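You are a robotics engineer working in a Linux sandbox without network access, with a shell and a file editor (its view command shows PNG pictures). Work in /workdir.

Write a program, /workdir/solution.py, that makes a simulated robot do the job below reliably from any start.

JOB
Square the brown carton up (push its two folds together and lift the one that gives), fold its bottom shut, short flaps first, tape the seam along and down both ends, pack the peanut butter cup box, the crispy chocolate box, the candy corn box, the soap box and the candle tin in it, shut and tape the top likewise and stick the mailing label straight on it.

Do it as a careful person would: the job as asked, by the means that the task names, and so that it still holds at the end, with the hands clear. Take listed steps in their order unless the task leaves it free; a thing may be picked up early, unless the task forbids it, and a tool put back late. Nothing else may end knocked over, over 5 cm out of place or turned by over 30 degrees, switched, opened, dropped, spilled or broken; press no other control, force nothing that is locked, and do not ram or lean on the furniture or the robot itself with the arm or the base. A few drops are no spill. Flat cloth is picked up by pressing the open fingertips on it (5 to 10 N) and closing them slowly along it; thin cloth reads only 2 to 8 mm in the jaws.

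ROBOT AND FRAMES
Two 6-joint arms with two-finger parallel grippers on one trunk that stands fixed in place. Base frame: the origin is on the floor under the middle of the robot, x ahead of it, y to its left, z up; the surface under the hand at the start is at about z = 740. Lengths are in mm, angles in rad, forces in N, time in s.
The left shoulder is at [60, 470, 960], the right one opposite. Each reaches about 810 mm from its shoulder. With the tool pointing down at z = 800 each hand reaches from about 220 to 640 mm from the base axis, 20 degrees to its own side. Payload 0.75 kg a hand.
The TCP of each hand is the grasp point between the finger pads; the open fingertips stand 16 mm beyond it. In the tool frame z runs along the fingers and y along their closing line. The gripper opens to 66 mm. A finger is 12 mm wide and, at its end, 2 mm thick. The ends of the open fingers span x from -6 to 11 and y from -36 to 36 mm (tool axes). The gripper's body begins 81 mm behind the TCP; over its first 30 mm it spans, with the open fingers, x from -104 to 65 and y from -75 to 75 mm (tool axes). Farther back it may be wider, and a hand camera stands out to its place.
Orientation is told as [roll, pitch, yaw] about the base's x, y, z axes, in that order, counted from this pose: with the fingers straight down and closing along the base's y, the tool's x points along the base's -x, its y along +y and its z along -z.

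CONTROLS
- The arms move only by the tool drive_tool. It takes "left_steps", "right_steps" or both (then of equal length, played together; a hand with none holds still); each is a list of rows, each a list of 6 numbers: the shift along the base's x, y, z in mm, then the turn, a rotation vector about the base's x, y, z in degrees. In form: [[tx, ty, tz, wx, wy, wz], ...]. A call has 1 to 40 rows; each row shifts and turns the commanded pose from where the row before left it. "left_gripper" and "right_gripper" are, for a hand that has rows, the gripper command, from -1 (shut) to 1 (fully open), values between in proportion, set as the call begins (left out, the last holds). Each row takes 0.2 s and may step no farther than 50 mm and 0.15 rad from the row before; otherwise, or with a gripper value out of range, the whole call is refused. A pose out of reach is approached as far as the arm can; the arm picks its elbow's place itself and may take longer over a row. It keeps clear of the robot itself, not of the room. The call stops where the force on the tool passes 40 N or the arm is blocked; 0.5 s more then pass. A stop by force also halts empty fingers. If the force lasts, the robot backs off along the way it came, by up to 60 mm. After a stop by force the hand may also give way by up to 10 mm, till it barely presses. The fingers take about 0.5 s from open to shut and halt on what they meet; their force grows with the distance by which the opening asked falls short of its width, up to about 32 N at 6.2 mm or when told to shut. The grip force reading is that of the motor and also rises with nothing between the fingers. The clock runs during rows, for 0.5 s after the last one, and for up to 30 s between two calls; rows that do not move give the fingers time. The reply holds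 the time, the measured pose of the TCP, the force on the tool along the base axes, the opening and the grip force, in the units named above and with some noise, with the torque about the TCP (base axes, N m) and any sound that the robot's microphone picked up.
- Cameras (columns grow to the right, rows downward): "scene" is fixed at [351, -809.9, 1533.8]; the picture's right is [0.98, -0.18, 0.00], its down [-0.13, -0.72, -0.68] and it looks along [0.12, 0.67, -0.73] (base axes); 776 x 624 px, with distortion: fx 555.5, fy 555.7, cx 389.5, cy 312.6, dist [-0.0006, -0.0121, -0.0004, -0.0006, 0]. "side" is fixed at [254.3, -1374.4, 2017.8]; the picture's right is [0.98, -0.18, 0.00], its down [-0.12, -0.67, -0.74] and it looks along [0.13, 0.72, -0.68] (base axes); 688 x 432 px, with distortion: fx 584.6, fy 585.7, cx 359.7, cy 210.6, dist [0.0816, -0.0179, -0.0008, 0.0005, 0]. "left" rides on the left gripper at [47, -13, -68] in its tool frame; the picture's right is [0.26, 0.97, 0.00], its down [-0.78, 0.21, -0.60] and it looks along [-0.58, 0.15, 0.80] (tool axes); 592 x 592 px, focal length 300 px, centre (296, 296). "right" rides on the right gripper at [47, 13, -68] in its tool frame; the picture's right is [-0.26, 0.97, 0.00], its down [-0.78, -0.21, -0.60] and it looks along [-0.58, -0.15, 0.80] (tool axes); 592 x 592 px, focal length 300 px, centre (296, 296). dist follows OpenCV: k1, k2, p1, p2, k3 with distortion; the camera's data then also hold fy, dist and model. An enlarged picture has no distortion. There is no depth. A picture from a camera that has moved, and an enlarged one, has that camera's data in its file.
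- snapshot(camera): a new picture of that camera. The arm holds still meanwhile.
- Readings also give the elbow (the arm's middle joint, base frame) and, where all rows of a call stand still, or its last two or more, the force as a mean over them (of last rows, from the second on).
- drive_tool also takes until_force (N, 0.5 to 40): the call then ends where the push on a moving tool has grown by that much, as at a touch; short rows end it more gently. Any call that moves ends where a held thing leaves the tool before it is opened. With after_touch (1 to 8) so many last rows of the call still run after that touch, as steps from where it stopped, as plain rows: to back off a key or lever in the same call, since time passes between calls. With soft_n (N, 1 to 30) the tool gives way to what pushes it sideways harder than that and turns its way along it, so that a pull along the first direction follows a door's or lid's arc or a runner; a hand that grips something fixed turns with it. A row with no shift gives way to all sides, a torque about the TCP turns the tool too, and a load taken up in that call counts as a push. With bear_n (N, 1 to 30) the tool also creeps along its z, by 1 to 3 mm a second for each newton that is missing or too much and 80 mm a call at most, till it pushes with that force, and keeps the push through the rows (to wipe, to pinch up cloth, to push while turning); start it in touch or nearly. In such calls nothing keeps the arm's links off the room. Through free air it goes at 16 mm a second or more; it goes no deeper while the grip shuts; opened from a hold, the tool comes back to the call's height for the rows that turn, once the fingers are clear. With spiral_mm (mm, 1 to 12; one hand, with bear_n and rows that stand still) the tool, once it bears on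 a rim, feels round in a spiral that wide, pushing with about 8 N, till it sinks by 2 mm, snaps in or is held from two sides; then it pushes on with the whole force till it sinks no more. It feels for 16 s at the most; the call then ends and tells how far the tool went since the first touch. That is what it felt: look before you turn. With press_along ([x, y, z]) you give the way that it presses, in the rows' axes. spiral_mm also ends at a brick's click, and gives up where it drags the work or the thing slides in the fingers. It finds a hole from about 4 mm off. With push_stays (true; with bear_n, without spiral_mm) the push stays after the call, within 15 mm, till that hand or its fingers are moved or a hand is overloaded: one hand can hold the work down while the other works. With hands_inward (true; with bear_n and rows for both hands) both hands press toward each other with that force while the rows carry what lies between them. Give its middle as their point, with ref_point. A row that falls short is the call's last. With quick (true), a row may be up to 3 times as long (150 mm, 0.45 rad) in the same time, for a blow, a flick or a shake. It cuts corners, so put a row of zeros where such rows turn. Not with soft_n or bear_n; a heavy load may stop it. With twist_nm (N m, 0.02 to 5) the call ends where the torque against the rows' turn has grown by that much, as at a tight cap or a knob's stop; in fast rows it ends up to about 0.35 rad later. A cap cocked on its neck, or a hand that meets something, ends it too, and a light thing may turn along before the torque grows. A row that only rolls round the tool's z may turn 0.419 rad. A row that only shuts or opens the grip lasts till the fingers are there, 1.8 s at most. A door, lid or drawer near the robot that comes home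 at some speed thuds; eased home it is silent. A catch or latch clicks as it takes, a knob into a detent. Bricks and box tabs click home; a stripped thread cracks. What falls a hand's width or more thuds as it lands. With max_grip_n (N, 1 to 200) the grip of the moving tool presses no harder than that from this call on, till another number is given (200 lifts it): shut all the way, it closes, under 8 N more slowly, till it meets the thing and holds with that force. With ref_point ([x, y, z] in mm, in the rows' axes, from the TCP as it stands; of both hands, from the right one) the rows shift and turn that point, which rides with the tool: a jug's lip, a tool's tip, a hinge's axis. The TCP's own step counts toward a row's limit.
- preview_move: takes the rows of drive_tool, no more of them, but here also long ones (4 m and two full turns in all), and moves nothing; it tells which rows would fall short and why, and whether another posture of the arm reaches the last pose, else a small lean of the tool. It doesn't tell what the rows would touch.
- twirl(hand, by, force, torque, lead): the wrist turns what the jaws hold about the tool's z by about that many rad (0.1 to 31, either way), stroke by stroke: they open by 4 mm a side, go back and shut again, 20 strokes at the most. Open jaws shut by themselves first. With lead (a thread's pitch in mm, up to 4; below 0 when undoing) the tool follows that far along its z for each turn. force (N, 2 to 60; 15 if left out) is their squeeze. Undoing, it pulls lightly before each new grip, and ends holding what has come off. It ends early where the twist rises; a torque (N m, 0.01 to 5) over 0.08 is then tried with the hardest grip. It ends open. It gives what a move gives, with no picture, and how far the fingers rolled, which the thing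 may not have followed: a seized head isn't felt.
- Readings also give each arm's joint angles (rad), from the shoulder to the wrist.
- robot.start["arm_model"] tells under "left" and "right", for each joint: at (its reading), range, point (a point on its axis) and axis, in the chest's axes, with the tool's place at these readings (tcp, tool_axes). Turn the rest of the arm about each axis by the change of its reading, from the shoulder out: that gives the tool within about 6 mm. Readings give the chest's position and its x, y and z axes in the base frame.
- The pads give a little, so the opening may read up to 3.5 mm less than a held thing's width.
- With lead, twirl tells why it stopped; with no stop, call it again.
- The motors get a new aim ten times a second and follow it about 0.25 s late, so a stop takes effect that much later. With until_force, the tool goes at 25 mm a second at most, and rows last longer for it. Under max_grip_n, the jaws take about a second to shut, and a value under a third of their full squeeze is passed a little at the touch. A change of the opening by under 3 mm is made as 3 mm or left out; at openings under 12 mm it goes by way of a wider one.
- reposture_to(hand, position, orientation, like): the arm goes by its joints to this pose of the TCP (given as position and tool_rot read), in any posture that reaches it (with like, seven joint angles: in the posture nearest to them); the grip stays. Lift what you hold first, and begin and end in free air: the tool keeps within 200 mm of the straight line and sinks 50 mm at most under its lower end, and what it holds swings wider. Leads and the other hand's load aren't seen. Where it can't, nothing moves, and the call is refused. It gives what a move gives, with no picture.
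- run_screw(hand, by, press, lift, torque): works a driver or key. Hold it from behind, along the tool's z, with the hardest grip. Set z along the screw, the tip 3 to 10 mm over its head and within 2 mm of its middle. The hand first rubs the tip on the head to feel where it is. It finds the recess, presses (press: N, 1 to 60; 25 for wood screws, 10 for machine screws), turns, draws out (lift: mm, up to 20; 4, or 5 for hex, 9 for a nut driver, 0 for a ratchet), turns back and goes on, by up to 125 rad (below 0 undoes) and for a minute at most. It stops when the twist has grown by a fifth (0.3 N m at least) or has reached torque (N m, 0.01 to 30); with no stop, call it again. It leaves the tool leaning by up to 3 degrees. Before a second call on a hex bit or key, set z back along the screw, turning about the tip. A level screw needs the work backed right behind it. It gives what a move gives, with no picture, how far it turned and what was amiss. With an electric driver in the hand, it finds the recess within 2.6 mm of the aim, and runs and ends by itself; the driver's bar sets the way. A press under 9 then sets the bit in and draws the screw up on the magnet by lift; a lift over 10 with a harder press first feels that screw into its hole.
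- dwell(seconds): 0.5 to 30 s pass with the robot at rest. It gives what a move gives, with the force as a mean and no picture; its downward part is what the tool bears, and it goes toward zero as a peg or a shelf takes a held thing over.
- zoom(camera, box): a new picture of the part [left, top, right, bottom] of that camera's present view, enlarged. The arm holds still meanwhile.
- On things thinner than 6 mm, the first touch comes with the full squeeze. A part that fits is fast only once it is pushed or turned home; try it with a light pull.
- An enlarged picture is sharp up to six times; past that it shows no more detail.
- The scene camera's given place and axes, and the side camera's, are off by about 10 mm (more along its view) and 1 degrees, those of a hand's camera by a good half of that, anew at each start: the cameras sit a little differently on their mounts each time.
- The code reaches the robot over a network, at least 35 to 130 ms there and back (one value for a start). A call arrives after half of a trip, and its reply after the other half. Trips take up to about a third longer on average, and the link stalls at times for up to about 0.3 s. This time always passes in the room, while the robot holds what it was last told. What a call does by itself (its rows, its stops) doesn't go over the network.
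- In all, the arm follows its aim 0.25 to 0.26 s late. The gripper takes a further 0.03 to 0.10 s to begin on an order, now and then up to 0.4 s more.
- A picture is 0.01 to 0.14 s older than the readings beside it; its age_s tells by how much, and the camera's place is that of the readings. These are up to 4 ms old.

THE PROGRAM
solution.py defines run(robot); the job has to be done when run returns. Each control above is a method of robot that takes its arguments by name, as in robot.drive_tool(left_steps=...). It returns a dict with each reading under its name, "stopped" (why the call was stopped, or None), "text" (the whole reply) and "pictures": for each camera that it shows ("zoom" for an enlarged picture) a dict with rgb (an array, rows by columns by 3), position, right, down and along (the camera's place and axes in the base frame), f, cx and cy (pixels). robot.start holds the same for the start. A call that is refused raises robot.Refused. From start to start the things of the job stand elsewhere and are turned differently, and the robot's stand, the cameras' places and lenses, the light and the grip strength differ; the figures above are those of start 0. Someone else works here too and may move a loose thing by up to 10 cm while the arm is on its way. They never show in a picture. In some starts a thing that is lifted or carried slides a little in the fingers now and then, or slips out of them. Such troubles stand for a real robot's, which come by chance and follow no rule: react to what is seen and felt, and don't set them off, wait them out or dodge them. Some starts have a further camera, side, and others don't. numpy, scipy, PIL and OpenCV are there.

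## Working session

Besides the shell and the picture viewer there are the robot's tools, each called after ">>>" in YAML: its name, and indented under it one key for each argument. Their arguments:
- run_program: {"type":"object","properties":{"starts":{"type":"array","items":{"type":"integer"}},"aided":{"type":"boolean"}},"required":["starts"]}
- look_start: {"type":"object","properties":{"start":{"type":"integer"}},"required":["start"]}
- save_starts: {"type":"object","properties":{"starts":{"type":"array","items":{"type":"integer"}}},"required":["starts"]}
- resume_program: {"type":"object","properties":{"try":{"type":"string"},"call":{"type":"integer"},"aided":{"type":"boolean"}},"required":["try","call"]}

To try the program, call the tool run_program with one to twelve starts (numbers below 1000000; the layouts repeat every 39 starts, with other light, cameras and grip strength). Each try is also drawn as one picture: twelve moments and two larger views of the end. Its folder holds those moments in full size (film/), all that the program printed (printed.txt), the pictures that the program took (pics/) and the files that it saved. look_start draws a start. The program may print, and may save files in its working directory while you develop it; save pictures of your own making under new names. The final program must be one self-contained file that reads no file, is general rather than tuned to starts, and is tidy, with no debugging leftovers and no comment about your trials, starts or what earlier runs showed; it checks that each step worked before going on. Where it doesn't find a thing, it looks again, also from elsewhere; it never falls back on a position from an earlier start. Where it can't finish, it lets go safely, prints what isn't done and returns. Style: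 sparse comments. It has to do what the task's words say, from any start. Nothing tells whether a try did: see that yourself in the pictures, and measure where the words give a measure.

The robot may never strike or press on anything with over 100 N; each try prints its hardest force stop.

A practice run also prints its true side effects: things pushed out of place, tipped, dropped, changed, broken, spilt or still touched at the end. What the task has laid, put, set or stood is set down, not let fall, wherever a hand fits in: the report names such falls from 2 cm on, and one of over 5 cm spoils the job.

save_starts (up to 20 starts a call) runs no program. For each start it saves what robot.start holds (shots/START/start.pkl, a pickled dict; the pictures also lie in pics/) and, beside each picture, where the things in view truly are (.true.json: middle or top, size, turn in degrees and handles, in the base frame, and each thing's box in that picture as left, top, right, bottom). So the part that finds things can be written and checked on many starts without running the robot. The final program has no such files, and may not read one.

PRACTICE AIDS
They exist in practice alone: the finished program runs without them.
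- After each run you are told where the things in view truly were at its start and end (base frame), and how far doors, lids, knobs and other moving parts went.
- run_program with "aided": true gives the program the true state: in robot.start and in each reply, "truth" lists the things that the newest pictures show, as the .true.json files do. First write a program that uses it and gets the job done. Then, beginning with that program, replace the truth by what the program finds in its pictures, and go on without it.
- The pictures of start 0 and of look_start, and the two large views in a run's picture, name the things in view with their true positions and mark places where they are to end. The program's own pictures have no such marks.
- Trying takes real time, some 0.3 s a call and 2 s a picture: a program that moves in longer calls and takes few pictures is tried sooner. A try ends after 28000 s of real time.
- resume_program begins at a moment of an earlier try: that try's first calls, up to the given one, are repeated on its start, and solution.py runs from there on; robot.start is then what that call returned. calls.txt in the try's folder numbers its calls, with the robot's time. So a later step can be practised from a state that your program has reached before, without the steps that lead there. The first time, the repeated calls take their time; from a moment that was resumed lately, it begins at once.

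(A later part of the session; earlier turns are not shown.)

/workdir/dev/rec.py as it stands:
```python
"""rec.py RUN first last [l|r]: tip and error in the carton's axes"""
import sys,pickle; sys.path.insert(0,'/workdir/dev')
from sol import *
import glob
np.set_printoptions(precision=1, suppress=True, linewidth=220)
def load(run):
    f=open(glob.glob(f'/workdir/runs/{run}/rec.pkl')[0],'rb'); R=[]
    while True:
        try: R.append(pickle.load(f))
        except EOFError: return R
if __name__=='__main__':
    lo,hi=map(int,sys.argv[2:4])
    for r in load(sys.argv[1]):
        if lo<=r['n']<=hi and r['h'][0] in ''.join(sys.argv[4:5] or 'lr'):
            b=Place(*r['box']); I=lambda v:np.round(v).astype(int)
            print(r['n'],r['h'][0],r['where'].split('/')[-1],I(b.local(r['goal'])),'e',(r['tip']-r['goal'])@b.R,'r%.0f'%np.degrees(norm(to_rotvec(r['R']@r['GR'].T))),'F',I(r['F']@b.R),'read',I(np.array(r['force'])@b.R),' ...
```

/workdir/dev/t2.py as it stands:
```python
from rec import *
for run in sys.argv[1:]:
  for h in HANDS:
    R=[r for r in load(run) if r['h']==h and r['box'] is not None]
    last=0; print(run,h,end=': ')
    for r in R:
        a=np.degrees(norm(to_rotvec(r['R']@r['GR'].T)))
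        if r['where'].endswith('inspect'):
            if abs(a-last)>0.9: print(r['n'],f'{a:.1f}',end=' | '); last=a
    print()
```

View /workdir/v/a.png

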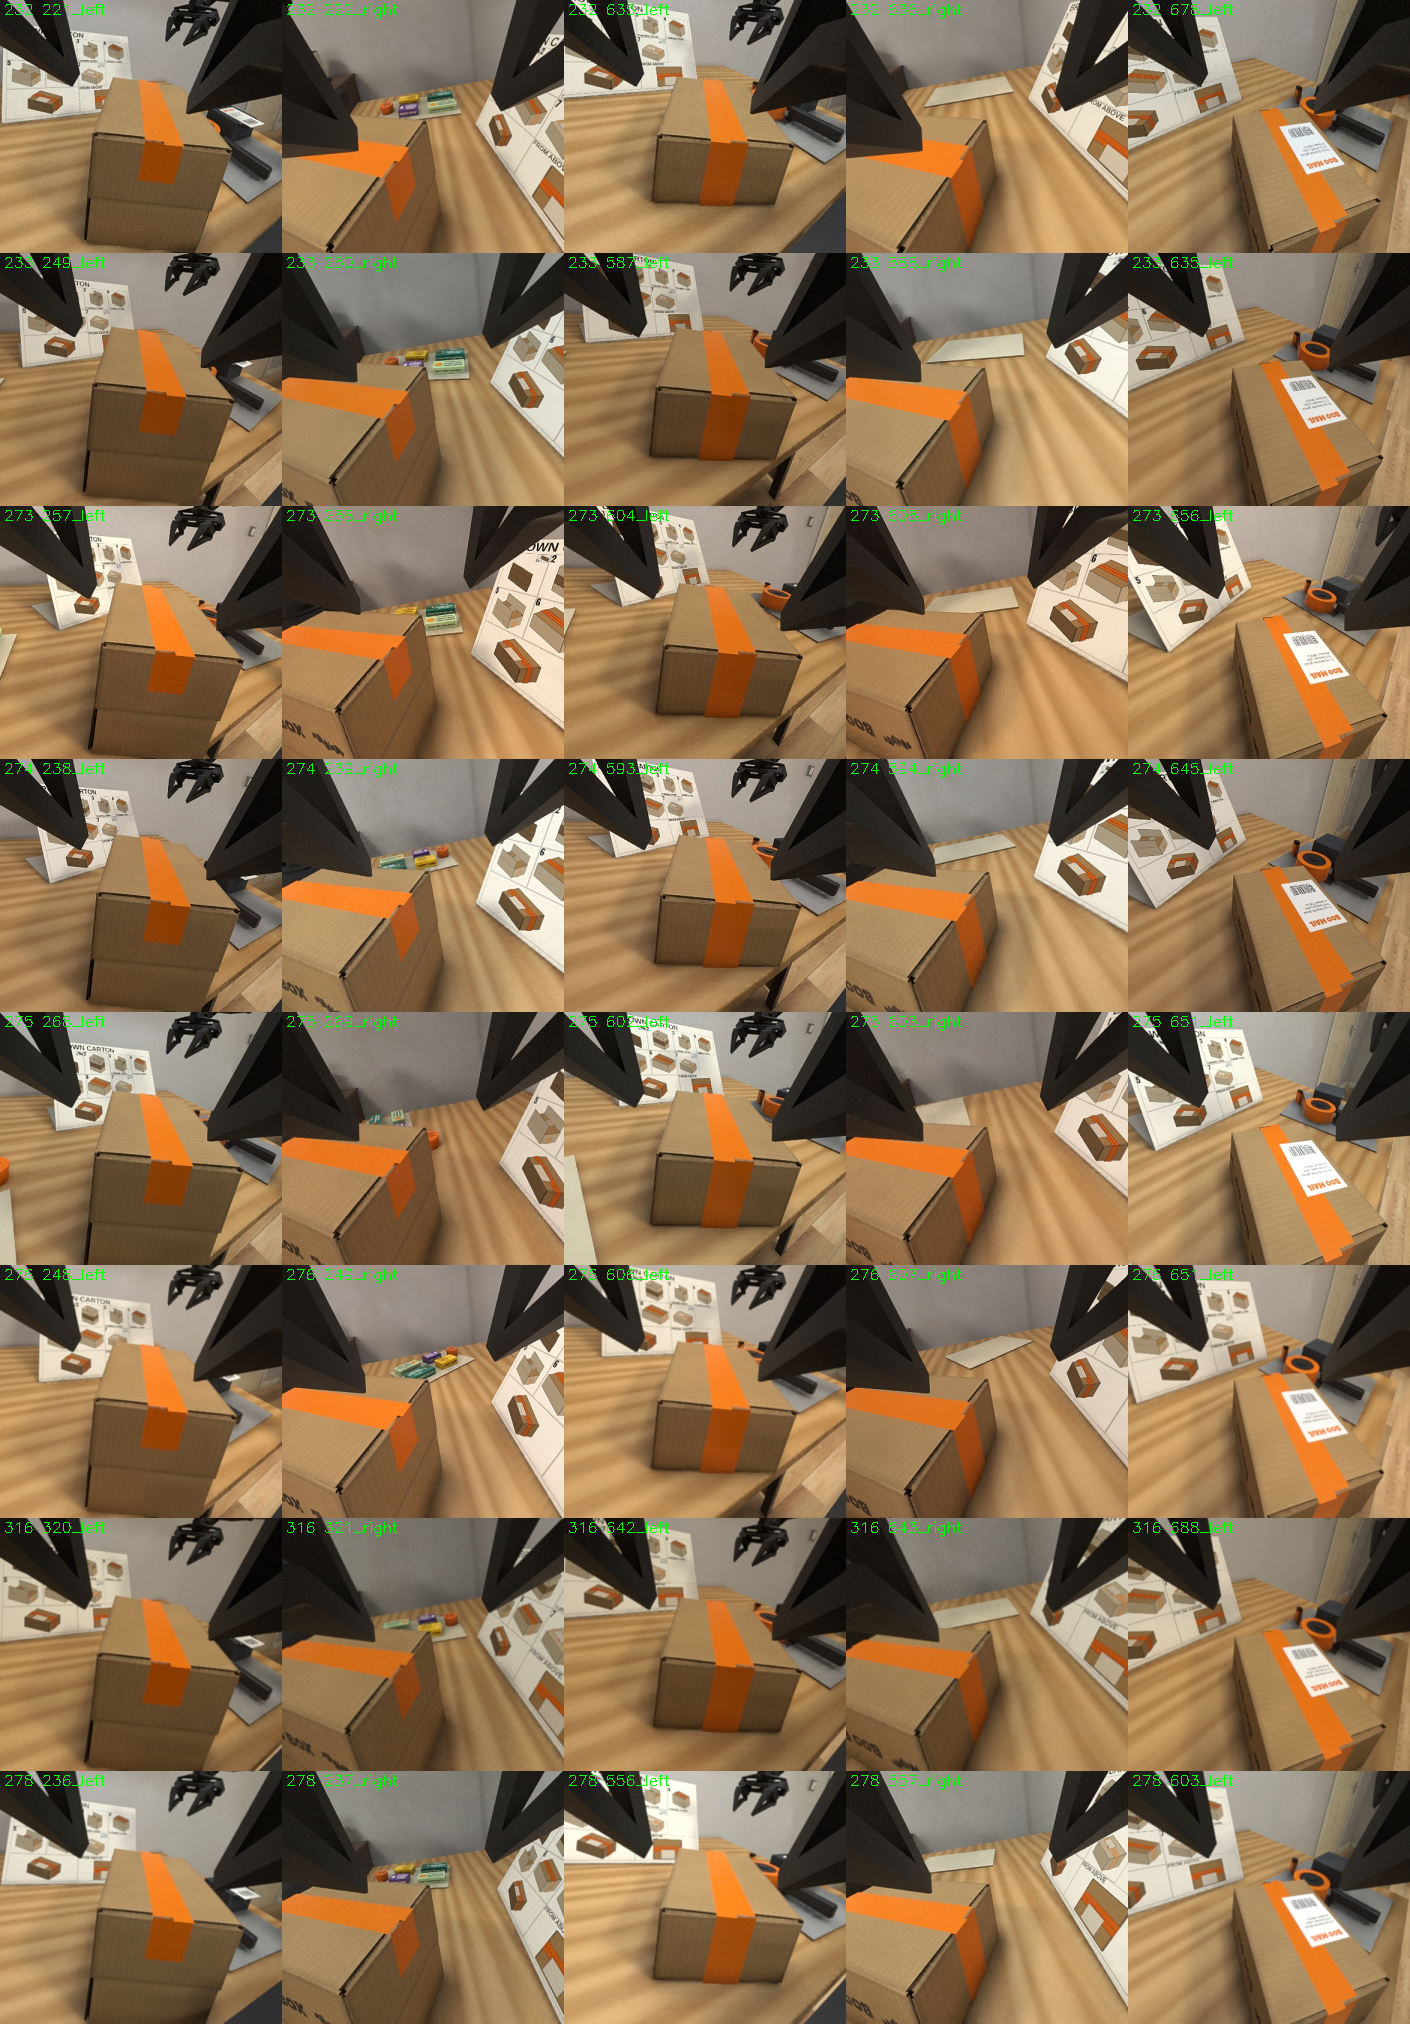

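```bash
cd /workdir && cat src/f_job.py
```

```text
# ---------------------------------------------------------------- the job

class Job(Rig):
    def __init__(self, robot):
        super().__init__(robot)
        self.carton = self.expected = Carton(None, 'flat', 2, flap_angles(0, 0))
        self.bench = self.spot = self.gun_home = self.grasp = self.snug = self.held = self.fingers = self.wood = None
        self.attempt, self.lean, self.kinds, self.finished = 0, 0, (), set()

    # ------------------------------------------------------------ looking and moving about

    @property
    def box(self):
        return self.carton.place

    @property
    def rim(self):
        return RIM[self.carton.shape]

    def snapshot(self, hand):
        return View(self.arms[hand], self.call('snapshot', camera=hand)['pictures'][hand])

    def still_views(self, hands=HANDS):
        """A picture is older than its readings, so the arms first come to rest."""
        self.wait(0.5)
        return [self.snapshot(h) for h in hands]

    def look(self, hands=HANDS):
        return [view.prepare(self.fingers[view.hand], self.wood[view.hand]) for view in self.still_views(hands)]

    def clear_height(self):
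        return max(850, *(HEIGHT[carton.shape] + (-5 if min(carton.angles.values()) > 40 else 25)
                          for carton in (self.carton, self.expected)))

    def approach(self, poses, **options):
        self.swing({h: raised(h, pose, self.clear_height()) for h, pose in poses.items()}, **options)
        self.move(poses, speed=22)
        self.settle(poses)

    def rise(self, hands=HANDS):
        for h in hands:
            self.arms[h].trim = ZERO
        self.move({h: raised(h, self.arms[h].goal, self.clear_height()) for h in hands})

    def withdraw(self, hand):
        free = Pose(self.arms[hand].goal.p + 12 * Z, self.arms[hand].goal.R)
        self.move({hand: [free, free.back(50)]}, speed=15)
        self.swing({hand: raised(hand, station(hand, 0), self.clear_height())})

    def expect(self, **changes):
        self.expected = self.carton._replace(**changes)

    def expect_flaps(self, kind, left, right):
        self.expect(angles={**self.carton.angles, (kind, 'left'): left, (kind, 'right'): right})
        self.kinds = (kind,)

    def inspect(self):
        """Both hands go to where they see the carton, and it is found anew."""
        self.rise()
        views, top = [], max(HEIGHT[self.carton.shape], HEIGHT[self.expected.shape])
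        for turn in (0, 22, -18):
            self.swing(by_hand(lambda h: lookout(h, self.expected.place, top, turn)), left_gripper=1, right_gripper=1)
            for h, arm in self.arms.items():
                if arm.adrift or arm.skew > 1.8:
                    self.reposture(h, arm.goal)
            views += self.look()
            carton = carton_in(views, self.expected, self.carton, self.kinds)
            if carton:
                self.carton, self.expected, self.kinds = carton, carton, ()
                return views
        raise Trouble('the carton is not to be seen')

    def seek(self, hand, name, model, place, turn, heading):
        """Looks for a thing that may have been moved, from up to three sides."""
        views, target = [], place.world(model.top)
        for side in (0, 35, -35):
            pose = watching(hand, target, heading + side, 110, target[2] + max(240, model.length))
            self.swing({hand: raised(hand, pose, 850)}, **{hand + '_gripper': 1})
            views += self.look([hand])
            with contextlib.suppress(Trouble):
                return found(views, model, place, 130, turn, name, 0.5)
        return found(views, model, place, 260, turn, name)

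    def survey(self):
        """Calibrates the arms by their own pictures, and finds all things."""
        views = []
        for h in HANDS:
            self.reposture(h, station(h, 0))
        for index in range(len(STATIONS)):
            self.swing(by_hand(lambda h: station(h, index, self.attempt)), left_gripper=1, right_gripper=1)
            views += self.still_views()
        own = by_hand(lambda h: [view for view in views if view.hand == h])
        self.fingers = by_hand(lambda h: fingers_in(own[h]))
        true = calibrated(views, self.fingers, by_hand(Calibration))
        self.wood = by_hand(lambda h: wood_in(own[h], self.fingers[h]))
        things = things_in([view.prepare(self.fingers[view.hand], self.wood[view.hand]) for view in views])
        for h, calibration in calibrated(views, self.fingers, true, things.values()).items():
            self.arms[h].recalibrate(calibration)
        places = {name: search(views, model, place, 8, 2, 1) for name, (model, place) in things.items()}
        self.bench = Bench(table_edge_in(views, places['carton']),
                           [(places['tool board'], TOOL_BOARD), (places['treat board'], TREAT_BOARD)],
                           places['tape gun'], places['label'], {treat: places[treat.name] for treat in TREATS})
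        self.carton = self.expected = self.carton._replace(place=places['carton'])
        self.gun_home, self.spot = self.bench.gun, self.bench.spot_for_bottom()
        self.inspect()

    # ------------------------------------------------------------ squaring and turning

    def slide_flat(self, spot):
        flat = self.box
        self.approach(by_hand(lambda h: on_flat(h, flat, 14)))
        self.expect(place=spot)
        self.move(by_hand(lambda h: on_flat(h, flat, 0, 6)), speed=6)
        self.move(both(lambda h, s: on_flat(h, flat.toward(spot, s), 0, 6), (0.5, 1)), speed=6, turn=1.5)
        self.move(by_hand(lambda h: on_flat(h, spot, 20)), speed=10)
        self.inspect()

    def square_up(self):
        """Pushes the folds together, lifts the right one, and shears the walls past square so that they stay."""
        lying = self.carton.shape == 'flat'
        for _ in range(2 * lying):
            spot = self.bench.spot_for_flat(self.box, self.spot)
            if not spot.near(self.box, 5, 2):
                self.slide_flat(spot)
        first = self.carton.slant
        flat = self.box.moved(0, 85 * cos(first) - 85 + NUDGE)
        end = self.bench.dragged(flat, self.spot) if first < 60 else flat
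        heights = {'left': 0, 'right': (0.5, 2, -1, 3.5, -2.5)[self.attempt % 5] if lying else -4}

        def pose(h, angle, gap=0, above=0, force=1):
            place = flat.toward(end, np.interp(angle, [max(first, 31), max(first, 76) + 1], [0, 1]))
            return (backing if h == 'left' else raising)(place, angle, gap, above + heights[h], force)
        for treat in self.bench.grazed([pose('left', angle) for angle in steps(first, 90, 2)]):
            self.seek_treat(treat)
            self.pick(treat)
            self.put_down()
            self.rise()
        self.push_folds(pose, first, lying)
        if lying:
            self.lift_fold(pose, first)
            left = self.arms['left']
            heights['left'], left.trim = -left.error[2], left.trim * (1, 1, 0)
        self.expect(place=end.moved(0, 70), shape='tube', slant=92)
        if first < 31:
            self.move(both(pose, steps(max(first, 22), 31, 3)))
            self.settle(['left'], 1.2, Z)
        self.move(both(pose, steps(max(first, 31), 90, 3)))
        self.move({'left': [pose('left', 90, *way, 0) for way in ((25, 10), (90, 90), (150, 190))]})
        self.move({'right': [pose('right', angle) for angle in steps(90, 137, 4)]})
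        self.wait(8)
        self.move({'right': [pose('right', angle, force=angle / 50 - 1.8) for angle in steps(135, 105, 6)]
                   + [pose('right', 100, 10, 50, 0)]})
        self.inspect()

    def closing(self):
        """How much nearer to each other than asked the hands are, along the carton."""
        return (self.arms['left'].error - self.arms['right'].error) @ self.box.t

    def push_folds(self, pose, first, lying):
        """The left fingers would jam if they slid along the table, so the right hand brings the carton to them."""
        gaps = by_hand(lambda h: 6 - NUDGE * SIDE[h])
        self.approach(by_hand(lambda h: pose(h, first, gaps[h] + 3, 14, 0)), left_gripper=-1, right_gripper=1)
        self.move(by_hand(lambda h: pose(h, first, gaps[h], 0, 0)), speed=4)
        if lying:
            self.settle(['left'], 1.2, Z)
            self.settle(['right'], 1.2)
        self.move(by_hand(lambda h: pose(h, first, force=0.3)), speed=3)
        if abs(self.closing()) > 13:
            self.move(by_hand(lambda h: pose(h, first, 15, 8, 0)), speed=6)
            raise Trouble('a finger has slipped over its fold')
        self.move(by_hand(lambda h: pose(h, first)))

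    def lift_fold(self, pose, first):
        before = self.closing()
        self.move(both(pose, steps(first, 22, 2)))
        if not -4.5 < self.closing() - before < 12:
            self.move(both(lambda h, angle: pose(h, angle, force=0.3), steps(22, first, 3)))
            self.move(by_hand(lambda h: pose(h, first, 15, 8, 0)), speed=6)
            raise Trouble('the fold does not give')

    def bear(self, loads):
        for arm in self.arms.values():
            arm.loads = loads

    def tip_up(self):
        """Takes the lying carton by its near short flaps and stands it on its far end."""
        box, spot, tube = self.box, self.spot, self.carton.shape == 'tube'
        depth = HALF_DEPTH + (FLAP if tube else SKIN)
        style = pinch_style(spot, depth)
        self.approach(by_hand(lambda h: pinching(h, box, depth, style, out=62)))
        self.move(both(lambda h, out: pinching(h, box, depth, style, out=out), (16, 0)), speed=12, turn=4)
        self.grip(HANDS, 0, 4, max_grip_n=200)
        self.expect(place=spot, shape='bottom up' if tube else 'upright')
        self.bear([(-Z, TIP)])
        self.move(both(lambda h, angle: pinching(h, box.toward(spot, angle / 90), depth, style, angle, 18),
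                       steps(0, 90, 6)), speed=14, turn=4)
        self.bear([])
        self.move(by_hand(lambda h: pinching(h, spot, depth, style, 90, -1)), speed=4)
        self.grip(HANDS, 66, 3)
        top = HEIGHT[self.expected.shape]
        self.move(by_hand(lambda h: raised(h, pinching(h, spot, depth, style, 90, out=25), top - 15)))
        self.inspect()

    def twist(self, spot, distance, turn):
        """Turns the standing carton on the table, by two of its corners, till it is that near the spot."""
        for _ in range(3):
            box, rim = self.box, self.rim
            if box.near(spot, distance, turn):
                return
            self.approach(by_hand(lambda h: caging(h, box, rim, 22, 10)))
            self.expect(place=spot)
            beyond = spot.moved(turn=np.clip(spot.yaw - box.yaw, -3, 3))
            self.move(by_hand(lambda h: caging(h, box, rim)), speed=8)
            self.move(both(lambda h, share: caging(h, box.toward(beyond, share), rim), steps(0, 1, 0.1)[1:]),
                      speed=10, turn=3)
            self.move(by_hand(lambda h: caging(h, beyond, rim, 25, 10)), speed=12)
            self.inspect()

    def tip_over(self):
        """Clamps the carton between the hands and lays it on a long side; again if it has slid."""
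        self.twist(self.bench.spot_for_bottom(), 25, 12)
        self.spot = self.bench.spot_for_packing()
        spot = self.bench.spot_for_lying(self.spot)
        self.carry_to_lie(spot, 0)
        if self.carton.shape == 'on its side' and not self.box.near(spot, 40, 12):
            self.carry_to_lie(spot, 90)

    def carry_to_lie(self, spot, first):
        box, force = self.box, 9

        def carrying(h, share):
            return clamping(h, box.toward(spot, share), first + (90 - first) * share, 18, force=force)
        self.approach(by_hand(lambda h: clamping(h, box, first, out=25)), left_gripper=0.33, right_gripper=0.33)
        self.move(by_hand(lambda h: [clamping(h, box, first, out=3), clamping(h, box, first, force=force)]), speed=6)
        self.expect(place=spot, shape='on its side', slant=92, angles=flap_angles(0, 0))
        self.bear([(-Z, TIP)])
        self.move(both(carrying, steps(0, 1, 0.07)), speed=10, turn=4)
        self.bear([])
        self.move(by_hand(lambda h: clamping(h, spot, 90, force=force)), speed=4)
        self.move(both(lambda h, out: clamping(h, spot, 90, out / 3, out), (3, 30)), speed=8)
        self.inspect()

    # ------------------------------------------------------------ folding

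    def fold_short_flaps(self):
        """A flap stays down only when it has been bent well past level for a while; over the treats it cannot be."""
        self.twist(self.spot, 40, 20)
        box, rim = self.box, self.rim
        first = by_hand(lambda h: min(self.carton.angles['short', h], 85))
        depths = {'left': 100 if self.carton.shape == 'upright' else 150, 'right': 150}

        def pose(h, share, out=0):
            return on_short_flap(h, box, rim, first[h] + (depths[h] - first[h]) * share, out)
        self.approach(by_hand(lambda h: pose(h, 0, 22)))
        self.expect_flaps('short', *(0.61 * depths[h] for h in HANDS))
        self.move(both(pose, steps(0, 1, 0.05)), speed=10)
        self.wait(10)
        self.move(both(lambda h, share: on_short_flap(h, box, rim, depths[h] * share, 6), steps(1, 0.55, 0.1)))
        self.inspect()

    def fold_long_flaps(self):
        box, rim = self.box, self.rim
        first = by_hand(lambda h: min(self.carton.angles['long', h], 60))

        def pose(h, share, out=0):
            return on_long_flap(h, box, rim, first[h] + (90 - first[h]) * share, out)
        self.approach(by_hand(lambda h: pose(h, 0, 28)), left_gripper=-1, right_gripper=-1)
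        self.expect_flaps('long', 53, 53)
        self.move(both(pose, steps(0, 1, 0.08)), speed=10)
        self.hold_long_flaps(0)

    def fold_long_flaps_over_contents(self):
        """The short flap over the treats springs back, so it is held till the near long flap lies over it."""
        box, rim, t = self.box, self.rim, 74

        def long(h, angle, **how):
            return on_long_flap(h, box, rim, angle, t=t, **how)

        def balance(angle):
            return flap_force(angle) * cos(angle)
        short, first = self.carton.angles['short', 'left'], by_hand(lambda h: min(self.carton.angles['long', h], 60))
        self.expect_flaps('long', 53, 53)
        self.expected.angles['short', 'left'] = 90
        angles = steps(first['right'], 90, 5)
        if first['right'] < 42:
            self.approach({'left': bracing(box, rim, short, 22), 'right': long('right', first['right'], out=28)},
                          left_gripper=1, right_gripper=-1)
            down = [bracing(box, rim, angle) for angle in steps(short, 97, 8)]
            self.move({'left': down + [bracing(box, rim, 97, gap=1)]}, speed=8)
            self.move({'left': [bracing(box, rim, 97, gap=1, side=balance(angle)) for angle in angles],
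                       'right': [long('right', angle) for angle in angles]}, speed=8)
            free = bracing(box, rim, 88, 4)
            self.move({'left': [free, free + 90 * box.t + 35 * Z], 'right': long('right', 90, press=4)}, speed=15)
< truncated lines 296-373 >
...op + 50, 10)]
            self.move({'right': [grasp.rolling(self.box, *point) for point in way]}, speed=20, turn=4)
        right.point = TIP
        self.swing({'right': plain.lying(home, 180 if seated else 260)}, 4, 40)
        self.move({'right': [plain.lying(home, above) for above in (180, 130, 85, 50)]}, speed=15)
        self.settle(['right'])
        self.move({'right': [plain.lying(home, above) for above in (25, 2)]}, speed=5)
        right.loads, self.grasp, self.bench.gun = [], None, home
        self.move({'right': right.goal})
        self.grip(['right'], 52, 4)
        self.move({'right': [plain.lying(home, above) for above in (30, 70, 120)]}, speed=15)

    def hold_gun(self, twist):
        right = self.arms['right']
        self.grasp = Grasp(self.grasp.pivot, self.grasp.slide, twist)
        right.point, right.loads = self.grasp.roller, self.grasp.loads

    def roll(self, points, force=ZERO, steer=()):
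        """Rolls the gun through the points, the left hand pushing against it; the opening tells how far it twists."""
        left, right = self.arms.values()
        self.move({'left': Pose(left.goal.p, left.goal.R, left.goal.F * Z - 0.7 * force[1] * self.box.t),
                   'right': [self.grasp.rolling(self.box, *point, force) for point in points]}, speed=5, turn=1.6)
        if right.error[2] > 14:
            raise Trouble('the roller has left its track')
        self.hold_gun(4.3 * np.clip(right.opening - self.snug, 0, 2.2) * np.sign(130 - points[-1][0]))
        self.correct('right', [self.box.n, *steer], 0.5)

    def lay(self, track, inward, force, steer=()):
        """The tape rips off the roll every 20 mm; where that is not heard, the gun goes on a little, harder."""
        ahead = vec(*cross(X, inward)[1:], 0)
        for *point, rips in track:
            for nudge in range(3):
                self.roll([point + 2 * nudge * ahead], (force + 1.3 * nudge) * inward, steer)
                if self.heard.count('rip') >= rips:
                    break

    def face_wall(self, point, side):
        t, z, lean = point[:3]
        self.move({'right': self.grasp.rolling(self.box, t + 11 * side, z, lean)}, speed=10, turn=3)
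        self.settle(['right'], 3)

    def run_tape(self):
        box, rim, right = self.box, self.rim, self.arms['right']
        top = rim + SKIN
        first_end, seam, second_end = tape_track(top)
        self.swing({'right': self.grasp.rolling(box, -175, max(top - 30, 875), 0),
                    'left': watching('left', box.at(0, -130, top), box.yaw + 75, 290, top + 190)}, 4, 40)
        views = self.look()
        self.grasp, self.snug = grasp_in(views, views[1].tool), right.opening
        self.hold_gun(0)
        self.approach({'left': straddling(box, rim, 56)})
        self.move({'left': straddling(box, rim, 0, 10)}, speed=7)
        self.expect_flaps('long', 90, 90)

        t, z, lean = first_end[0][:3]
        self.face_wall(first_end[0], -1)
        self.roll([(t - 3, z, lean)], steer=[Z])
        self.heard = ''
        self.lay(first_end, Y, 5, [Z])
        z = seam[0][1]
        self.hold_gun(0)
        self.roll([(-139, top - 6, -1), (-139, z + 12, 5)])
        self.roll([(-108, z + 10, 4)], steer=[box.t])
        right.trim, self.heard = right.trim * (1, 1, 0), ''
        self.lay(seam[:3], -Z, 9)
        if 'rip' not in self.heard:
            raise Trouble('no tape comes off the roll')
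        self.withdraw('left')
        self.lay(seam[3:], -Z, 11)
        self.roll([(116, z + 8, 36), (148, z + 8, 36)])

        t, z, lean = second_end[0][:3]
        self.face_wall(second_end[0], 1)
        self.approach({'left': steadying(box, rim, 14)})
        self.move({'left': steadying(box, rim, 0, 10)}, speed=6)
        self.roll([(t + 3, z, lean)], steer=[Z])
        self.heard = ''
        self.lay(second_end[:1], -Y, 5, [Z])
        self.roll([(t + 9, z, lean), (t + 7, *second_end[1][1:3])])
        self.lay(second_end[1:], -Y, 5, [Z])
        self.heard = ''
        for lean in (36, 32, 28):
            if 'snap' not in self.heard:
                self.roll([(t, top - 43, lean)], -5 * Y, [Z])

    def tape(self):
        self.twist(self.bench.spot_for_taping(self.box, self.rim), 12, 3)
        self.take_gun()
        self.run_tape()
        self.return_gun()
        views, top = self.inspect(), self.rim + SKIN
        self.swing(by_hand(lambda h: facing_end(h, self.box, top)))
        bare = bare_spots(views + self.look(), self.box, top)
        if bare > (self.attempt > 1):
            raise Trouble('the tape does not cover the seam and both ends')
        if bare:
            print('One spot along the seam or its ends still shows no tape.')
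        self.carton.angles.update(flap_angles(92, 90))
        self.finished.add(self.carton.shape)

    # ------------------------------------------------------------ packing

    def seek_treat(self, treat):
        place = self.bench.treats[treat]
        model, heading = treat_model(treat, self.bench.level(place)), bearing(SHOULDER['left'] - place.at())
        self.bench.treats[treat] = self.seek('left', treat.name, model, place, treat_turn(treat), heading)

    def pick(self, treat):
        """Comes down on the treat, looking once more from just above it."""
        left, treats = self.arms['left'], self.bench.treats
        for _ in range(4):
            place, level = treats[treat], self.bench.level(treats[treat])
            pose, self.lean = picking(treat, place, level)
            if norm((left.goal.p - pose.p)[:2]) > 20:
                self.move({'left': raised('left', left.goal, 860)})
                self.swing({'left': raised('left', pose, 860)})
            self.move({'left': pose + 42 * Z})
            self.settle(['left'])
            views = self.look(['left'])
            treats[treat] = found(views, treat_model(treat, level), place, 130, treat_turn(treat), treat.name)
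            if norm(treats[treat].c - place.c) < 3 and abs(wrap(treats[treat].yaw - place.yaw, 180)) < 5:
                break
        self.move({'left': pose}, speed=8)
        if left.error[2] < -7:
            raise Trouble(f'a finger has landed on the {treat.name}')
        self.grip(['left'], 0, 3, max_grip_n=18)
        self.held = treat
        self.check_held()
        self.move({'left': pose + 55 * Z}, speed=12)
        self.check_held()

    def check_held(self):
        if not -5 < self.arms['left'].opening - self.held.width < 3:
            raise Trouble(f'the {self.held.name} is not in the hand')

    def put_down(self):
        """Sets the treat that is held down on a free spot near the left shoulder."""
        treat, lean = self.held, self.lean
        spot = self.bench.spot_for_treat(treat, lean, room_needed(self.carton))
        R = self.arms['left'].goal.R @ leaning(0, lean).T if lean == treat.lean else spot.R
        pose = holding(treat, spot.at(z=self.bench.level(spot)), rot(Z, spot.yaw + 180 * (R[:, 0] @ spot.n < 0)), lean)
        self.move({'left': [raised('left', pose + 55 * Z, self.arms['left'].tip[2]), pose + 12 * Z]}, speed=18)
        self.settle(['left'])
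        self.move({'left': pose + -Z}, speed=4)
        self.held, self.bench.treats[treat] = None, spot
        self.grip(['left'], 66, 3)
        self.move({'left': pose + 70 * Z})

    def pack(self, treat):
        self.seek_treat(treat)
        for _ in range(3):
            self.pick(treat)
            if self.lean == treat.lean:
                return self.stow(treat)
            self.put_down()

    def stow(self, treat):
        box, floor, entry = self.box, TABLE + 7.5 + treat.base, 42 + treat.offset
        self.move({'left': raised('left', self.arms['left'].goal, 975)})
        self.swing({'left': stowing(treat, box, entry, 942)})
        self.settle(['left'])
        self.check_held()
        self.move({'left': stowing(treat, box, entry if treat.offset else treat.t, floor + 40)}, speed=20)
        self.move({'left': stowing(treat, box, treat.t - 8, floor + 8)}, speed=10)
        self.settle(['left'])
        self.move({'left': stowing(treat, box, treat.t, floor - 1)}, speed=4)
        self.check_held()
        self.held = None
        self.grip(['left'], treat.width + 9, 3)
        self.move({'left': stowing(treat, box, treat.t, floor + 25)}, speed=8)
        self.move({'left': stowing(treat, box, entry if treat.offset else treat.t, floor + 60)}, left_gripper=1)
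        views = self.look(['left'])
        self.move({'left': stowing(treat, box, entry, 938)})
        bed = box.moved(treat.n, treat.t, 90)
        found(views, treat_model(treat, floor), bed, 30, treat_turn(treat) / 3, treat.name, 0.25)
        del self.bench.treats[treat]
        self.finished.add(treat)
        self.inspect()

    # ------------------------------------------------------------ labelling

    @property
    def label_spot(self):
        return self.box.moved(-40, 0, 90)

    def lay_label(self):
        top, spot, label = self.rim + SKIN, self.label_spot, self.bench.label
        label = self.bench.label = self.seek('right', 'label', label_model(), label, 40, label.yaw + 180)
        self.approach({'right': holding_label(label, LABEL_Z, 35)}, right_gripper=0.55)
        self.move({'right': holding_label(label, LABEL_Z, 0, -2)}, speed=8)
        self.settle(['right'], 1.5)
        self.grip(['right'], 0, 4, max_grip_n=200)
        peeling = [holding_label(label, LABEL_Z, *way) for way in ((-5, 20), (-14, 55), (-14, 115))]
        self.move({'right': peeling}, speed=10)
        self.swing({'right': holding_label(spot, top, -24, 95), 'left': patting(spot, top, 90, 110)}, arch=50)
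        self.move({'right': holding_label(spot, top, -24, 66)})
        self.settle(['right'], 1.5)
        views = self.look()
        hold = hold_in(views, views[1].tool)

        def laying(*ways):
            return {'right': [holding_label(spot, top, *way, hold) for way in ways]}
        self.move(laying((-24, 66)))
        self.settle(['right'], 1.5)
        self.move(laying((-24, 55), (-12, 35), (-4, 18), (0, 2)), speed=5)
        self.finished.add('label laid')
        self.move({'left': patting(spot, top, 38, 15)}, left_gripper=0.3)
        self.pat(spot, 38)
        self.pat(spot, 0)
        self.grip(['right'], 16)
        self.move(laying((30, 0), (60, 10)), speed=6)
        self.move(laying((110, 90)))
        self.pat(spot, -38)

    def find_stuck_label(self):
        return found(self.inspect(), stuck_label_model(self.rim + SKIN), self.label_spot, 40, 30, 'label on the carton')

    def press_label(self):
        stuck = self.find_stuck_label()
        self.swing({'left': patting(stuck, self.rim + SKIN, 38, 50)}, left_gripper=0.3)
        for along in (38, 0, -38):
            self.pat(stuck, along)
        crooked = abs(wrap(self.find_stuck_label().yaw - self.box.yaw, 90))
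        print(f'The label is {crooked:.1f} degrees off straight.')
        self.finished.add('label')

    def pat(self, spot, along):
        top = self.rim + SKIN
        self.move({'left': [raised('left', self.arms['left'].goal, top + 20), patting(spot, top, along, 20)]}, speed=12)
        self.move({'left': patting(spot, top, along, 0, 6)}, speed=7)

    # ------------------------------------------------------------ the steps

    def let_go(self):
        """Puts down what the hands hold, and takes them clear of the carton."""
        left, right = self.arms.values()
        if self.grasp and right.opening > 17:
            self.return_gun()
        if self.held and abs(left.opening - self.held.width) < 5:
            self.rise(['left'])
            self.put_down()
        if self.grasp:
            self.bench.gun = Place(*right.tip[:2], self.gun_home.yaw).moved(100)
        if self.held:
            self.bench.treats[self.held] = Place(*left.tip[:2], 0)
        self.grasp = self.held = None
        for arm in self.arms.values():
            arm.loads, arm.point, arm.trim = [], TIP, ZERO
        self.move(by_hand(lambda h: self.arms[h].goal.back(0)))
        for h, arm in self.arms.items():
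            self.grip([h], arm.opening + 10, 3)
        self.move(by_hand(lambda h: self.arms[h].goal.back(25) + 10 * Z), speed=8)
        self.grip(HANDS, 66, 3)
        self.rise()

    def goals(self):
        """What is to be done, in its order; whether it is done; and the action that does it."""
        stage, angles = SHAPES.index(self.carton.shape), self.carton.angles

        def folded(shape, kind, left, right):
            bent = angles[kind, 'left'] > left and angles[kind, 'right'] > right
            return stage > SHAPES.index(shape) or self.carton.shape == shape and bent
        return [('find the things', self.bench is not None, self.survey),
                ('square the carton up', self.carton.slant > 80, self.square_up),
                ('stand it bottom up', stage >= 2, self.tip_up),
                ("fold the bottom's short flaps", folded('bottom up', 'short', 87, 87), self.fold_short_flaps),
                ("fold the bottom's long flaps", folded('bottom up', 'long', 42, 42), self.fold_long_flaps),
                ('tape the bottom', 'bottom up' in self.finished, self.tape),
                ('lay the carton on its side', stage >= 3, self.tip_over),
                ('stand it upright', stage == 4, self.tip_up),
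                *[(f'pack the {t.name}', t in self.finished, functools.partial(self.pack, t)) for t in TREATS],
                ("fold the top's short flaps", folded('upright', 'short', 40, 87), self.fold_short_flaps),
                ("fold the top's long flaps", folded('upright', 'long', 42, 42), self.fold_long_flaps_over_contents),
                ('tape the top', 'upright' in self.finished, self.tape),
                ('lay the label on it', 'label laid' in self.finished, self.lay_label),
                ('press the label down', 'label' in self.finished, self.press_label)]

    def recover(self):
        for _ in range(6):
            with contextlib.suppress(Trouble):
                self.let_go()
                if self.bench:
                    self.inspect()
                return True
        return False

    def work_on(self, name, action):
        """Tells whether the work can go on afterwards."""
        try:
            action()
        except Trouble as trouble:
            print(f'Trying to {name}: {trouble}')
            return self.recover()
        return True

    def work(self):
        tries = collections.Counter()
        while left := [(name, action) for name, done, action in self.goals() if not done]:
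            name, action = left[0]
            self.attempt = tries[name]
            tries[name] += 1
            if self.attempt == 7 or not self.work_on(name, action):
                return [name for name, _ in left]


def run(robot):
    undone = Job(robot).work()
    print('Not done: ' + ', '.join(undone) + '.' if undone else 'The job is done.')
```

```bash
cd /workdir && cat dev/t40.py; cat exp/t1.py; echo ----; cat exp/t2.py; echo ----; cat exp/full.py; echo ---; cat dev/h.py; grep -n "def backing" -A22 src/d_paths.py; grep -n "def raising" -A22 src/d_paths.py
```

```text
import sys,glob; sys.path.insert(0,'/workdir/dev')
from rec import *
for d in sorted(sum((glob.glob(f'/workdir/runs/{r}_start*') for r in sys.argv[1:]),[])):
    R=[r for r in load(d.split('/')[-1]) if r['h']=='left' and r['where'].endswith('push_folds')]
    o=[]
    for r in R[:6]:
        b=Place(*r['box']); f=np.round(np.array(r['force'])@b.R).astype(int); o.append(f"{-(r['F']@b.R)[1]:.0f}:{f[1]},{f[2]} e{(r['tip']-r['goal'])[2]:.1f}")
    print(d.split('_start')[1],'q3=%.2f'%R[0]['q'][2],' | '.join(o))
def run(robot):
    Watch(robot).go(until='stand it')
----
class W(Watch):
    verbose=True
    def let_go(s):
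        s.peek('stop',at=s.arms['left'].tip,r=170); Watch.let_go(s)
def run(robot):
    W(robot).go(until='stand it')
----
def run(robot):
    Watch(robot).go()
---
"""harness: the real Job with logs; with aided runs also errors against the truth"""
import re,sys,os,pickle,time,traceback
from sol import *
import sol
from truth import *
np.set_printoptions(precision=1, suppress=True, linewidth=220)
LOG=open('log.txt','a')
def log(*a): print(*a,file=LOG,flush=True)
sol.print=lambda *a: (log('  PRINT',*a),print(*a))
NOW=[None]
Place.__repr__=lambda s: f'({s.c[0]:.1f}, {s.c[1]:.1f}) turned {s.yaw:.1f}'
def rigid(A,B):
    a,b=A@(1,1j),B@(1,1j); r=((b-b.mean())*(a-a.mean()).conj()).sum(); r/=abs(r); t=b.mean()-r*a.mean()
    return Place(t.real,t.imag,np.degrees(np.angle(r)))
def carry(F,p): return Place(*F.world(p.c)[:2],p.yaw+F.yaw)
def wrapped(name,after):
    f=getattr(sol,name)
    def g(*a,**k):
        r=f(*a,**k); after(r,*a); return r
    setattr(sol,name,g)
def _found(p,views,model,guess,reach,turn,name,*a):
    s=NOW[0]
    if not s.bench:
        sup=min(support(views,m,p) for m in [model,*model.parts])
        if sup<(a[0] if a else .36)+.12: log(f'  weak {name} s{sup:.2f}')
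        return
    T=s.seen; t=next((t for t in TREATS if t.name==name),None)
    q=true_treat(T,t) if t else true_gun(T) if name=='tape gun' else true_label(T)
    e=''
    if q and s.F: q=carry(s.F,q); d=q.local(p.c)[:2]; y=wrap(p.yaw-q.yaw,180)*(name!='candle tin'); e=f'err{d} {y:.1f}' if norm(d)>3.5 or abs(y)>2 or 'label' in name else ''
    sup=support(views,model,p); mv=norm(p.c-guess.c)
    if e or mv>6 or sup<0.55 or s.verbose: log(f'  [{s.count}] {name[:9]} moved{guess.local(p.c)[:2]} {wrap(p.yaw-guess.yaw,180):.0f} s{sup:.2f}',e)
wrapped('found',_found)
wrapped('grasp_in',lambda g,*a: log(f'  grasp {g.pivot:.1f} {g.slide}'))
wrapped('hold_in',lambda h,*a: log('  hold',h.p-ON_LABEL.p,f'{np.degrees(to_rotvec(h.R@ON_LABEL.R.T))}'))
wrapped('bare_spots',lambda n,*a: log('  bare',n))
wrapped('fitted_carton',lambda r,*a: setattr(NOW[0],'share',max(r[1],NOW[0].share)))
class Stop(Exception): pass
class Watch(Job):
    verbose=False; until=None; F=None; share=0; peeks=False
    def __init__(s,robot,run=None,call=0):
        os.makedirs('st',exist_ok=True); os.makedirs('vw',exist_ok=True); s.count=call; s.seen={}; s.all={}; s.time=0; s.sounds=[]; NOW[0]=s
        if run: s.__dict__.update(pickle.load(open(f'/workdir/runs/{run}/st/{call}','rb'))); s.robot=robot
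        else:
            Job.__init__(s,robot); s.cams={c:{**{k:v for k,v in p.items() if k!='rgb'},'shape':p['rgb'].shape} for c,p in robot.start['pictures'].items()}
        s.reply=robot.start
    def save(s): pickle.dump({k:v for k,v in s.__dict__.items() if k not in('robot','reply','until','verbose','peeks')},open(f'st/{s.count}','wb'))
    def drive(s,paths,**k):
        try: Job.drive(s,paths,**k)
        finally:
            with open('rec.pkl','ab') as f:
                fr=[x for x in traceback.extract_stack() if x.filename.endswith('sol.py') and x.name in vars(Job)]
                for h in paths:
                    a=s.arms[h]; g=paths[h][-1]
                    pickle.dump(dict(n=s.count,h=h,q=a.angles,tip=a.tip,goal=g.at(a.point),F=g.F,R=a.pose.R,GR=g.R,force=s.reply.get(h+'_force'),opening=a.opening,trim=a.trim,heard=s.reply.get('heard'),
                        box=s.box and s.box.values,where='/'.join(x.name for x in fr[-2:]),line=fr[-1].lineno if fr else 0,t=s.time),f)
    def call(s,control,**k):
        r=Job.call(s,control,**k); s.count+=1
        if control!='snapshot': s.reply=r; s.time=r['time']; s.seen={}
        s.seen.update(names(r.get('truth'))); s.all.update(s.seen); s.truth=r.get('truth')
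        if r.get('stopped'): log('  STOP',s.count,'/'.join(x.name for x in traceback.extract_stack() if x.name in vars(Job) and x.name[:4]!='work'),r['stopped'][:110])
        if control!='snapshot':
            odd=[l for l in r['text'].split('\n') if l.strip() and not re.match(r'(time|left_|right_|(left|right) joints allow|chest|heard|truth|stopped in|stops so far)',l.strip())]
            if odd and not r.get('stopped'): log('  TEXT',s.count,'/'.join(x.name for x in traceback.extract_stack() if x.name in vars(Job) and x.name[:4]!='work'),' / '.join(odd).replace('out of reach, approached as far as the arm can','OOR')[:170])
            if s.verbose: open('texts.txt','a').write(f"#{s.count} {[k for k in r]}\n{r['text']}\n")
        if r.get('heard'): s.sounds.append(f"{s.count}:{r['heard'].replace('rip','r').replace(', ','').replace('snap','S')}")
        return r
    def snapshot(s,h):
        v=Job.snapshot(s,h); v.n=s.count
        pickle.dump(({k:x for k,x in v.__dict__.items() if k!='rgb'},s.truth,s.carton,s.expected,s.kinds),open(f'vw/{s.count:03d}','wb')); return v
    def inspect(s):
        s.share=0; e=s.expected; kinds=s.kinds
        try: V=Job.inspect(s)
        except Trouble: log('  unseen',f's{s.share:.2f}'); raise
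        c=s.carton; T=s.seen
        if s.F is None and s.all:
            A=s.all; Q=[(true_treat(A,t),p) for t,p in s.bench.treats.items()]+[(true_label(A),s.bench.label),(true_box(A,'flat',None)[0],e.place)]
            Q=[(a.c[:2],b.c[:2]) for a,b in Q if a]; s.F=rigid(*map(np.array,zip(*Q))); log('  frame',s.F,'edge',s.bench.edge)
        o=f'  [{s.count}] {c.shape[:4]} {c.place.values} d{e.place.local(c.place.c)[:2]} {c.place.yaw-e.place.yaw:.0f} sl{c.slant:.0f} '+' '.join(f'{k[0][0]}{k[1][0].upper()}{c.angles[k]:.0f}' for k in FLAPS if k[0] in kinds)+f' s{s.share:.2f}'+'*'*(len(V)//2-1)
        try: r=s.F and true_box(T,c.shape,c.place)
        except Exception: r=None
        if r:
            q=carry(s.F,r[0]); d=q.local(c.place.c)[:2]; y=wrap(c.place.yaw-q.yaw,180); w=T.get(C+' left wall',{}).get('now',c.slant)
            if norm(d)>3 or abs(y)>1.5 or min(abs(w-c.slant),abs(180-w-c.slant))>4: o+=f' ERR{d} {y:.1f} wall{w:.0f}'
            o+=''.join(f' TRUE {k[0][0]}{k[1][0].upper()}{v:.0f}' for k,v in r[1].items() if k[0] in kinds and abs(v-c.angles[k])>5 and not(k[0]=='long' and v>85))
        if norm(e.place.c-c.place.c)>2 or kinds or 'ERR' in o or s.share<.3 or s.verbose: log(o)
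        return V
    def work_on(s,name,action):
        if s.until and s.until in name and not s.attempt: raise Stop
        s.save(); log(f'-- {name}{" #%d"%s.attempt*bool(s.attempt)} @{s.count} t={s.time:.0f}'); s.sounds=[]
        r=Job.work_on(s,name,action)
        if s.sounds: log('  heard',' '.join(s.sounds)[:500])
        if s.peeks: s.peek(name.replace(' ','_').replace("'",''))
        return r
    def let_go(s):
        s.status('let_go'); Job.let_go(s)
    def go(s,until=None):
        s.until=until
        try: r=s.work(); log('END',r or 'DONE',f'@{s.count} t={s.time:.0f}')
        except Stop: s.save(); log('END until',s.count)
        except Exception: log('END crash',traceback.format_exc()[-900:])
    def status(s,tag='',hands=HANDS):
        t=f'  [{s.count}] {tag}'
        for h in hands:
            a=s.arms[h]; t+=f' | {h[0]} {a.tip} e{-a.error} F{np.array(s.reply.get(h+"_force",0))} o{a.opening}'
        log(t)
    def peek(s,tag='',cam='scene',at=(430,0,830),r=330):
        c=s.cams[cam]; P=(vec(*at)-c['position'])@np.column_stack([c['right'],c['down'],c['along']]); u=P[:2]/P[2]*c['f']+(c['cx'],c['cy']); k=r*c['f']/norm(P); H,W=c['shape'][:2]
        box=[int(max(0,u[0]-k)),int(max(0,u[1]-k*.8)),int(min(W,u[0]+k)),int(min(H,u[1]+k*.8))]
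        r=s.robot.zoom(camera=cam,box=box); s.count+=1
        cv2.imwrite(f'p{s.count:03d}_{tag}.png',r['pictures']['zoom']['rgb'][:,:,::-1]); s.seen.update(names(r.get('truth')))
90:def backing(flat, angle, gap=0, above=0, force=1):
91-    """The shut left fingers at the fold that stays on the table, while the walls stand at that angle."""
92-    push = -np.interp(angle, *SQUEEZE) * Y + np.interp(angle, [14, 28], [1, 0]) * vec(0, 2.5, -4)
93-    p = 0, HALF_FLAT + 3 * sin(angle) + gap, np.interp(angle, [20, 31, 60, 90], [742, 745, 749, 752]) + above
94-    return flat.tip(p, rot(X, -np.interp(angle, [40, 85], [30, 46])) @ DOWN, force * push, vec(4, -2, 16))
95-
96-
97-def raising(flat, angle, gap=0, above=0, force=1):
98-    """One right fingertip in the hinge of the fold that gives, the other one over the upper wall."""
99-    def make(angle, roll):
100-        p = -4, -36 - 170 * cos(angle) - gap, 741.5 + 170 * sin(angle) + above
101-        down = np.interp(angle, [10, 26, 45, 80, 90, 135], [0, 1.5, 3.5, 5, 10, 9])
102-        R = rot(X, np.interp(angle, [80, 137], [9, roll])) @ rot(Y, -np.interp(angle, [10, 62], [0, 28])) @ DOWN
103-        return flat.tip(p, R, force * (np.interp(angle, *SQUEEZE) * Y - down * Z), vec(8, -33, 16))
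104-    return make(angle, easiest(lambda roll: strain('right', make(137, roll)), range(9, 34, 4)) if angle > 80 else 9)
105-
106-
107-PINCHES = [(26, 25, 0), (21, 25, 0), (16, 25, 0), (11, 25, 0), (7, 25, 0), (7, 12, 4), (7, 0, 8)]
108-
109-
110-def pinching(hand, box, depth, style, angle=0, lift=0, out=0):
111-    """On the near short flaps of the lying carton, tipped up by that angle; it reaches depth beyond its middle."""
112-    tilt, height, splay = style
97:def raising(flat, angle, gap=0, above=0, force=1):
98-    """One right fingertip in the hinge of the fold that gives, the other one over the upper wall."""
99-    def make(angle, roll):
100-        p = -4, -36 - 170 * cos(angle) - gap, 741.5 + 170 * sin(angle) + above
101-        down = np.interp(angle, [10, 26, 45, 80, 90, 135], [0, 1.5, 3.5, 5, 10, 9])
102-        R = rot(X, np.interp(angle, [80, 137], [9, roll])) @ rot(Y, -np.interp(angle, [10, 62], [0, 28])) @ DOWN
103-        return flat.tip(p, R, force * (np.interp(angle, *SQUEEZE) * Y - down * Z), vec(8, -33, 16))
104-    return make(angle, easiest(lambda roll: strain('right', make(137, roll)), range(9, 34, 4)) if angle > 80 else 9)
105-
106-
107-PINCHES = [(26, 25, 0), (21, 25, 0), (16, 25, 0), (11, 25, 0), (7, 25, 0), (7, 12, 4), (7, 0, 8)]
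108-
109-
110-def pinching(hand, box, depth, style, angle=0, lift=0, out=0):
111-    """On the near short flaps of the lying carton, tipped up by that angle; it reaches depth beyond its middle."""
112-    tilt, height, splay = style
113-    tilt = 25 if out and not angle else tilt
114-    R, bend = box.R @ rot(Y, angle), rot(Z, -splay * SIDE[hand] * angle / 90)
115-    centre = box.at(z=TABLE + depth * sin(angle) + (HALF_N + SKIN) * cos(angle) + lift)
116-    axes = R @ bend @ leaning(180, 90 - tilt)
117-    return placed(centre + R @ (vec(-47, HALF_T * SIDE[hand], height) - 36 * bend @ X) - out * axes[:, 2], axes)
118-
119-
```

```bash
cd /workdir && cat runs/133_start232/printed.txt; cat runs/133_start316/printed.txt; ./py dev/t40.py 134 | head -60
```

```text
Trying to pack the peanut butter cup box: stopped in row 16 (left hand): the held thing left the tool; the commanded pose is now the measured one
Trying to pack the peanut butter cup box: stopped in row 1 (left hand): the force on the tool passed its limit at 50 N (the readings are from after the stop); the commanded pose is now the measured one
Trying to pack the peanut butter cup box: stopped in row 3 (left hand): the force on the tool passed its limit at 43 N (the readings are from after the stop); the commanded pose is now the measured one
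Trying to pack the peanut butter cup box: stopped in row 3 (left hand): the force on the tool passed its limit at 42 N (the readings are from after the stop); the commanded pose is now the measured one
The label is 0.3 degrees off straight.
The job is done.
Trying to square the carton up: stopped in row 5 (left hand): the force on the tool passed its limit at 48 N (the readings are from after the stop); the commanded pose is now the measured one
Trying to square the carton up: stopped in row 5 (left hand): the force on the tool passed its limit at 46 N (the readings are from after the stop); the commanded pose is now the measured one
The label is 0.0 degrees off straight.
The job is done.
316 q3=2.48 -0:7,11 e0.4 | 4:16,17 e0.1 | 14:3,7 e-0.0 | -0:9,14 e0.6 | 4:17,17 e0.5 | 14:30,19 e-0.0
```

```bash
cd /workdir && ls runs/133_start232/pics | grep png | awk -F_ '$1>=255 && $1<=360' | tr '\n' ' '; echo; sed -n 255,330p runs/133_start232/calls.txt | cut -c1-170
```

```text
258_left.png 259_right.png 262_left.png 271_left.png 289_left.png 290_right.png 293_left.png 309_left.png 310_right.png 314_left.png 329_left.png 330_right.png 333_left.png 349_left.png 350_right.png 353_left.png 
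255 537.0 s snapshot
256 537.9 s drive_tool
257 539.6 s drive_tool
258 540.9 s drive_tool
259 541.7 s drive_tool
260 542.5 s drive_tool
261 543.6 s drive_tool
262 544.8 s drive_tool
263 546.3 s drive_tool
264 547.5 s drive_tool
265 548.8 s drive_tool
266 549.6 s drive_tool
267 552.5 s drive_tool
268 553.3 s reposture_to
269 554.0 s reposture_to
270 555.1 s dwell
271 555.1 s snapshot
272 555.2 s snapshot
273 558.8 s drive_tool
274 559.8 s dwell
275 559.9 s snapshot
276 560.8 s drive_tool
277 562.3 s drive_tool
278 563.8 s drive_tool
279 564.5 s drive_tool
280 565.7 s drive_tool
281 566.8 s drive_tool
282 568.4 s drive_tool
283 569.5 s drive_tool
284 571.1 s drive_tool
285 572.0 s drive_tool
286 574.8 s drive_tool
287 575.6 s reposture_to
288 576.3 s reposture_to
289 577.4 s dwell
290 577.4 s snapshot
291 577.5 s snapshot
292 581.1 s drive_tool
293 582.2 s dwell
294 582.2 s snapshot
295 583.1 s drive_tool
296 584.7 s drive_tool
297 586.2 s drive_tool
298 587.1 s drive_tool
299 588.2 s drive_tool
300 589.4 s drive_tool
301 591.0 s drive_tool
302 592.1 s drive_tool
303 593.5 s drive_tool
304 594.2 s drive_tool
305 597.0 s drive_tool
306 597.8 s reposture_to
307 598.5 s reposture_to
308 599.5 s dwell
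309 599.6 s snapshot
310 599.6 s snapshot
311 603.3 s drive_tool
312 604.4 s dwell
313 604.4 s snapshot
314 605.3 s drive_tool
315 606.9 s drive_tool
316 608.0 s drive_tool
317 608.8 s drive_tool
318 609.5 s drive_tool
319 610.3 s drive_tool
320 611.3 s dwell
321 611.3 s snapshot
322 613.2 s drive_tool
323 615.0 s drive_tool
324 616.5 s drive_tool
325 618.3 s drive_tool
326 621.4 s drive_tool
327 623.5 s drive_tool
328 624.9 s drive_tool
329 626.2 s drive_tool
330 627.6 s drive_tool
```

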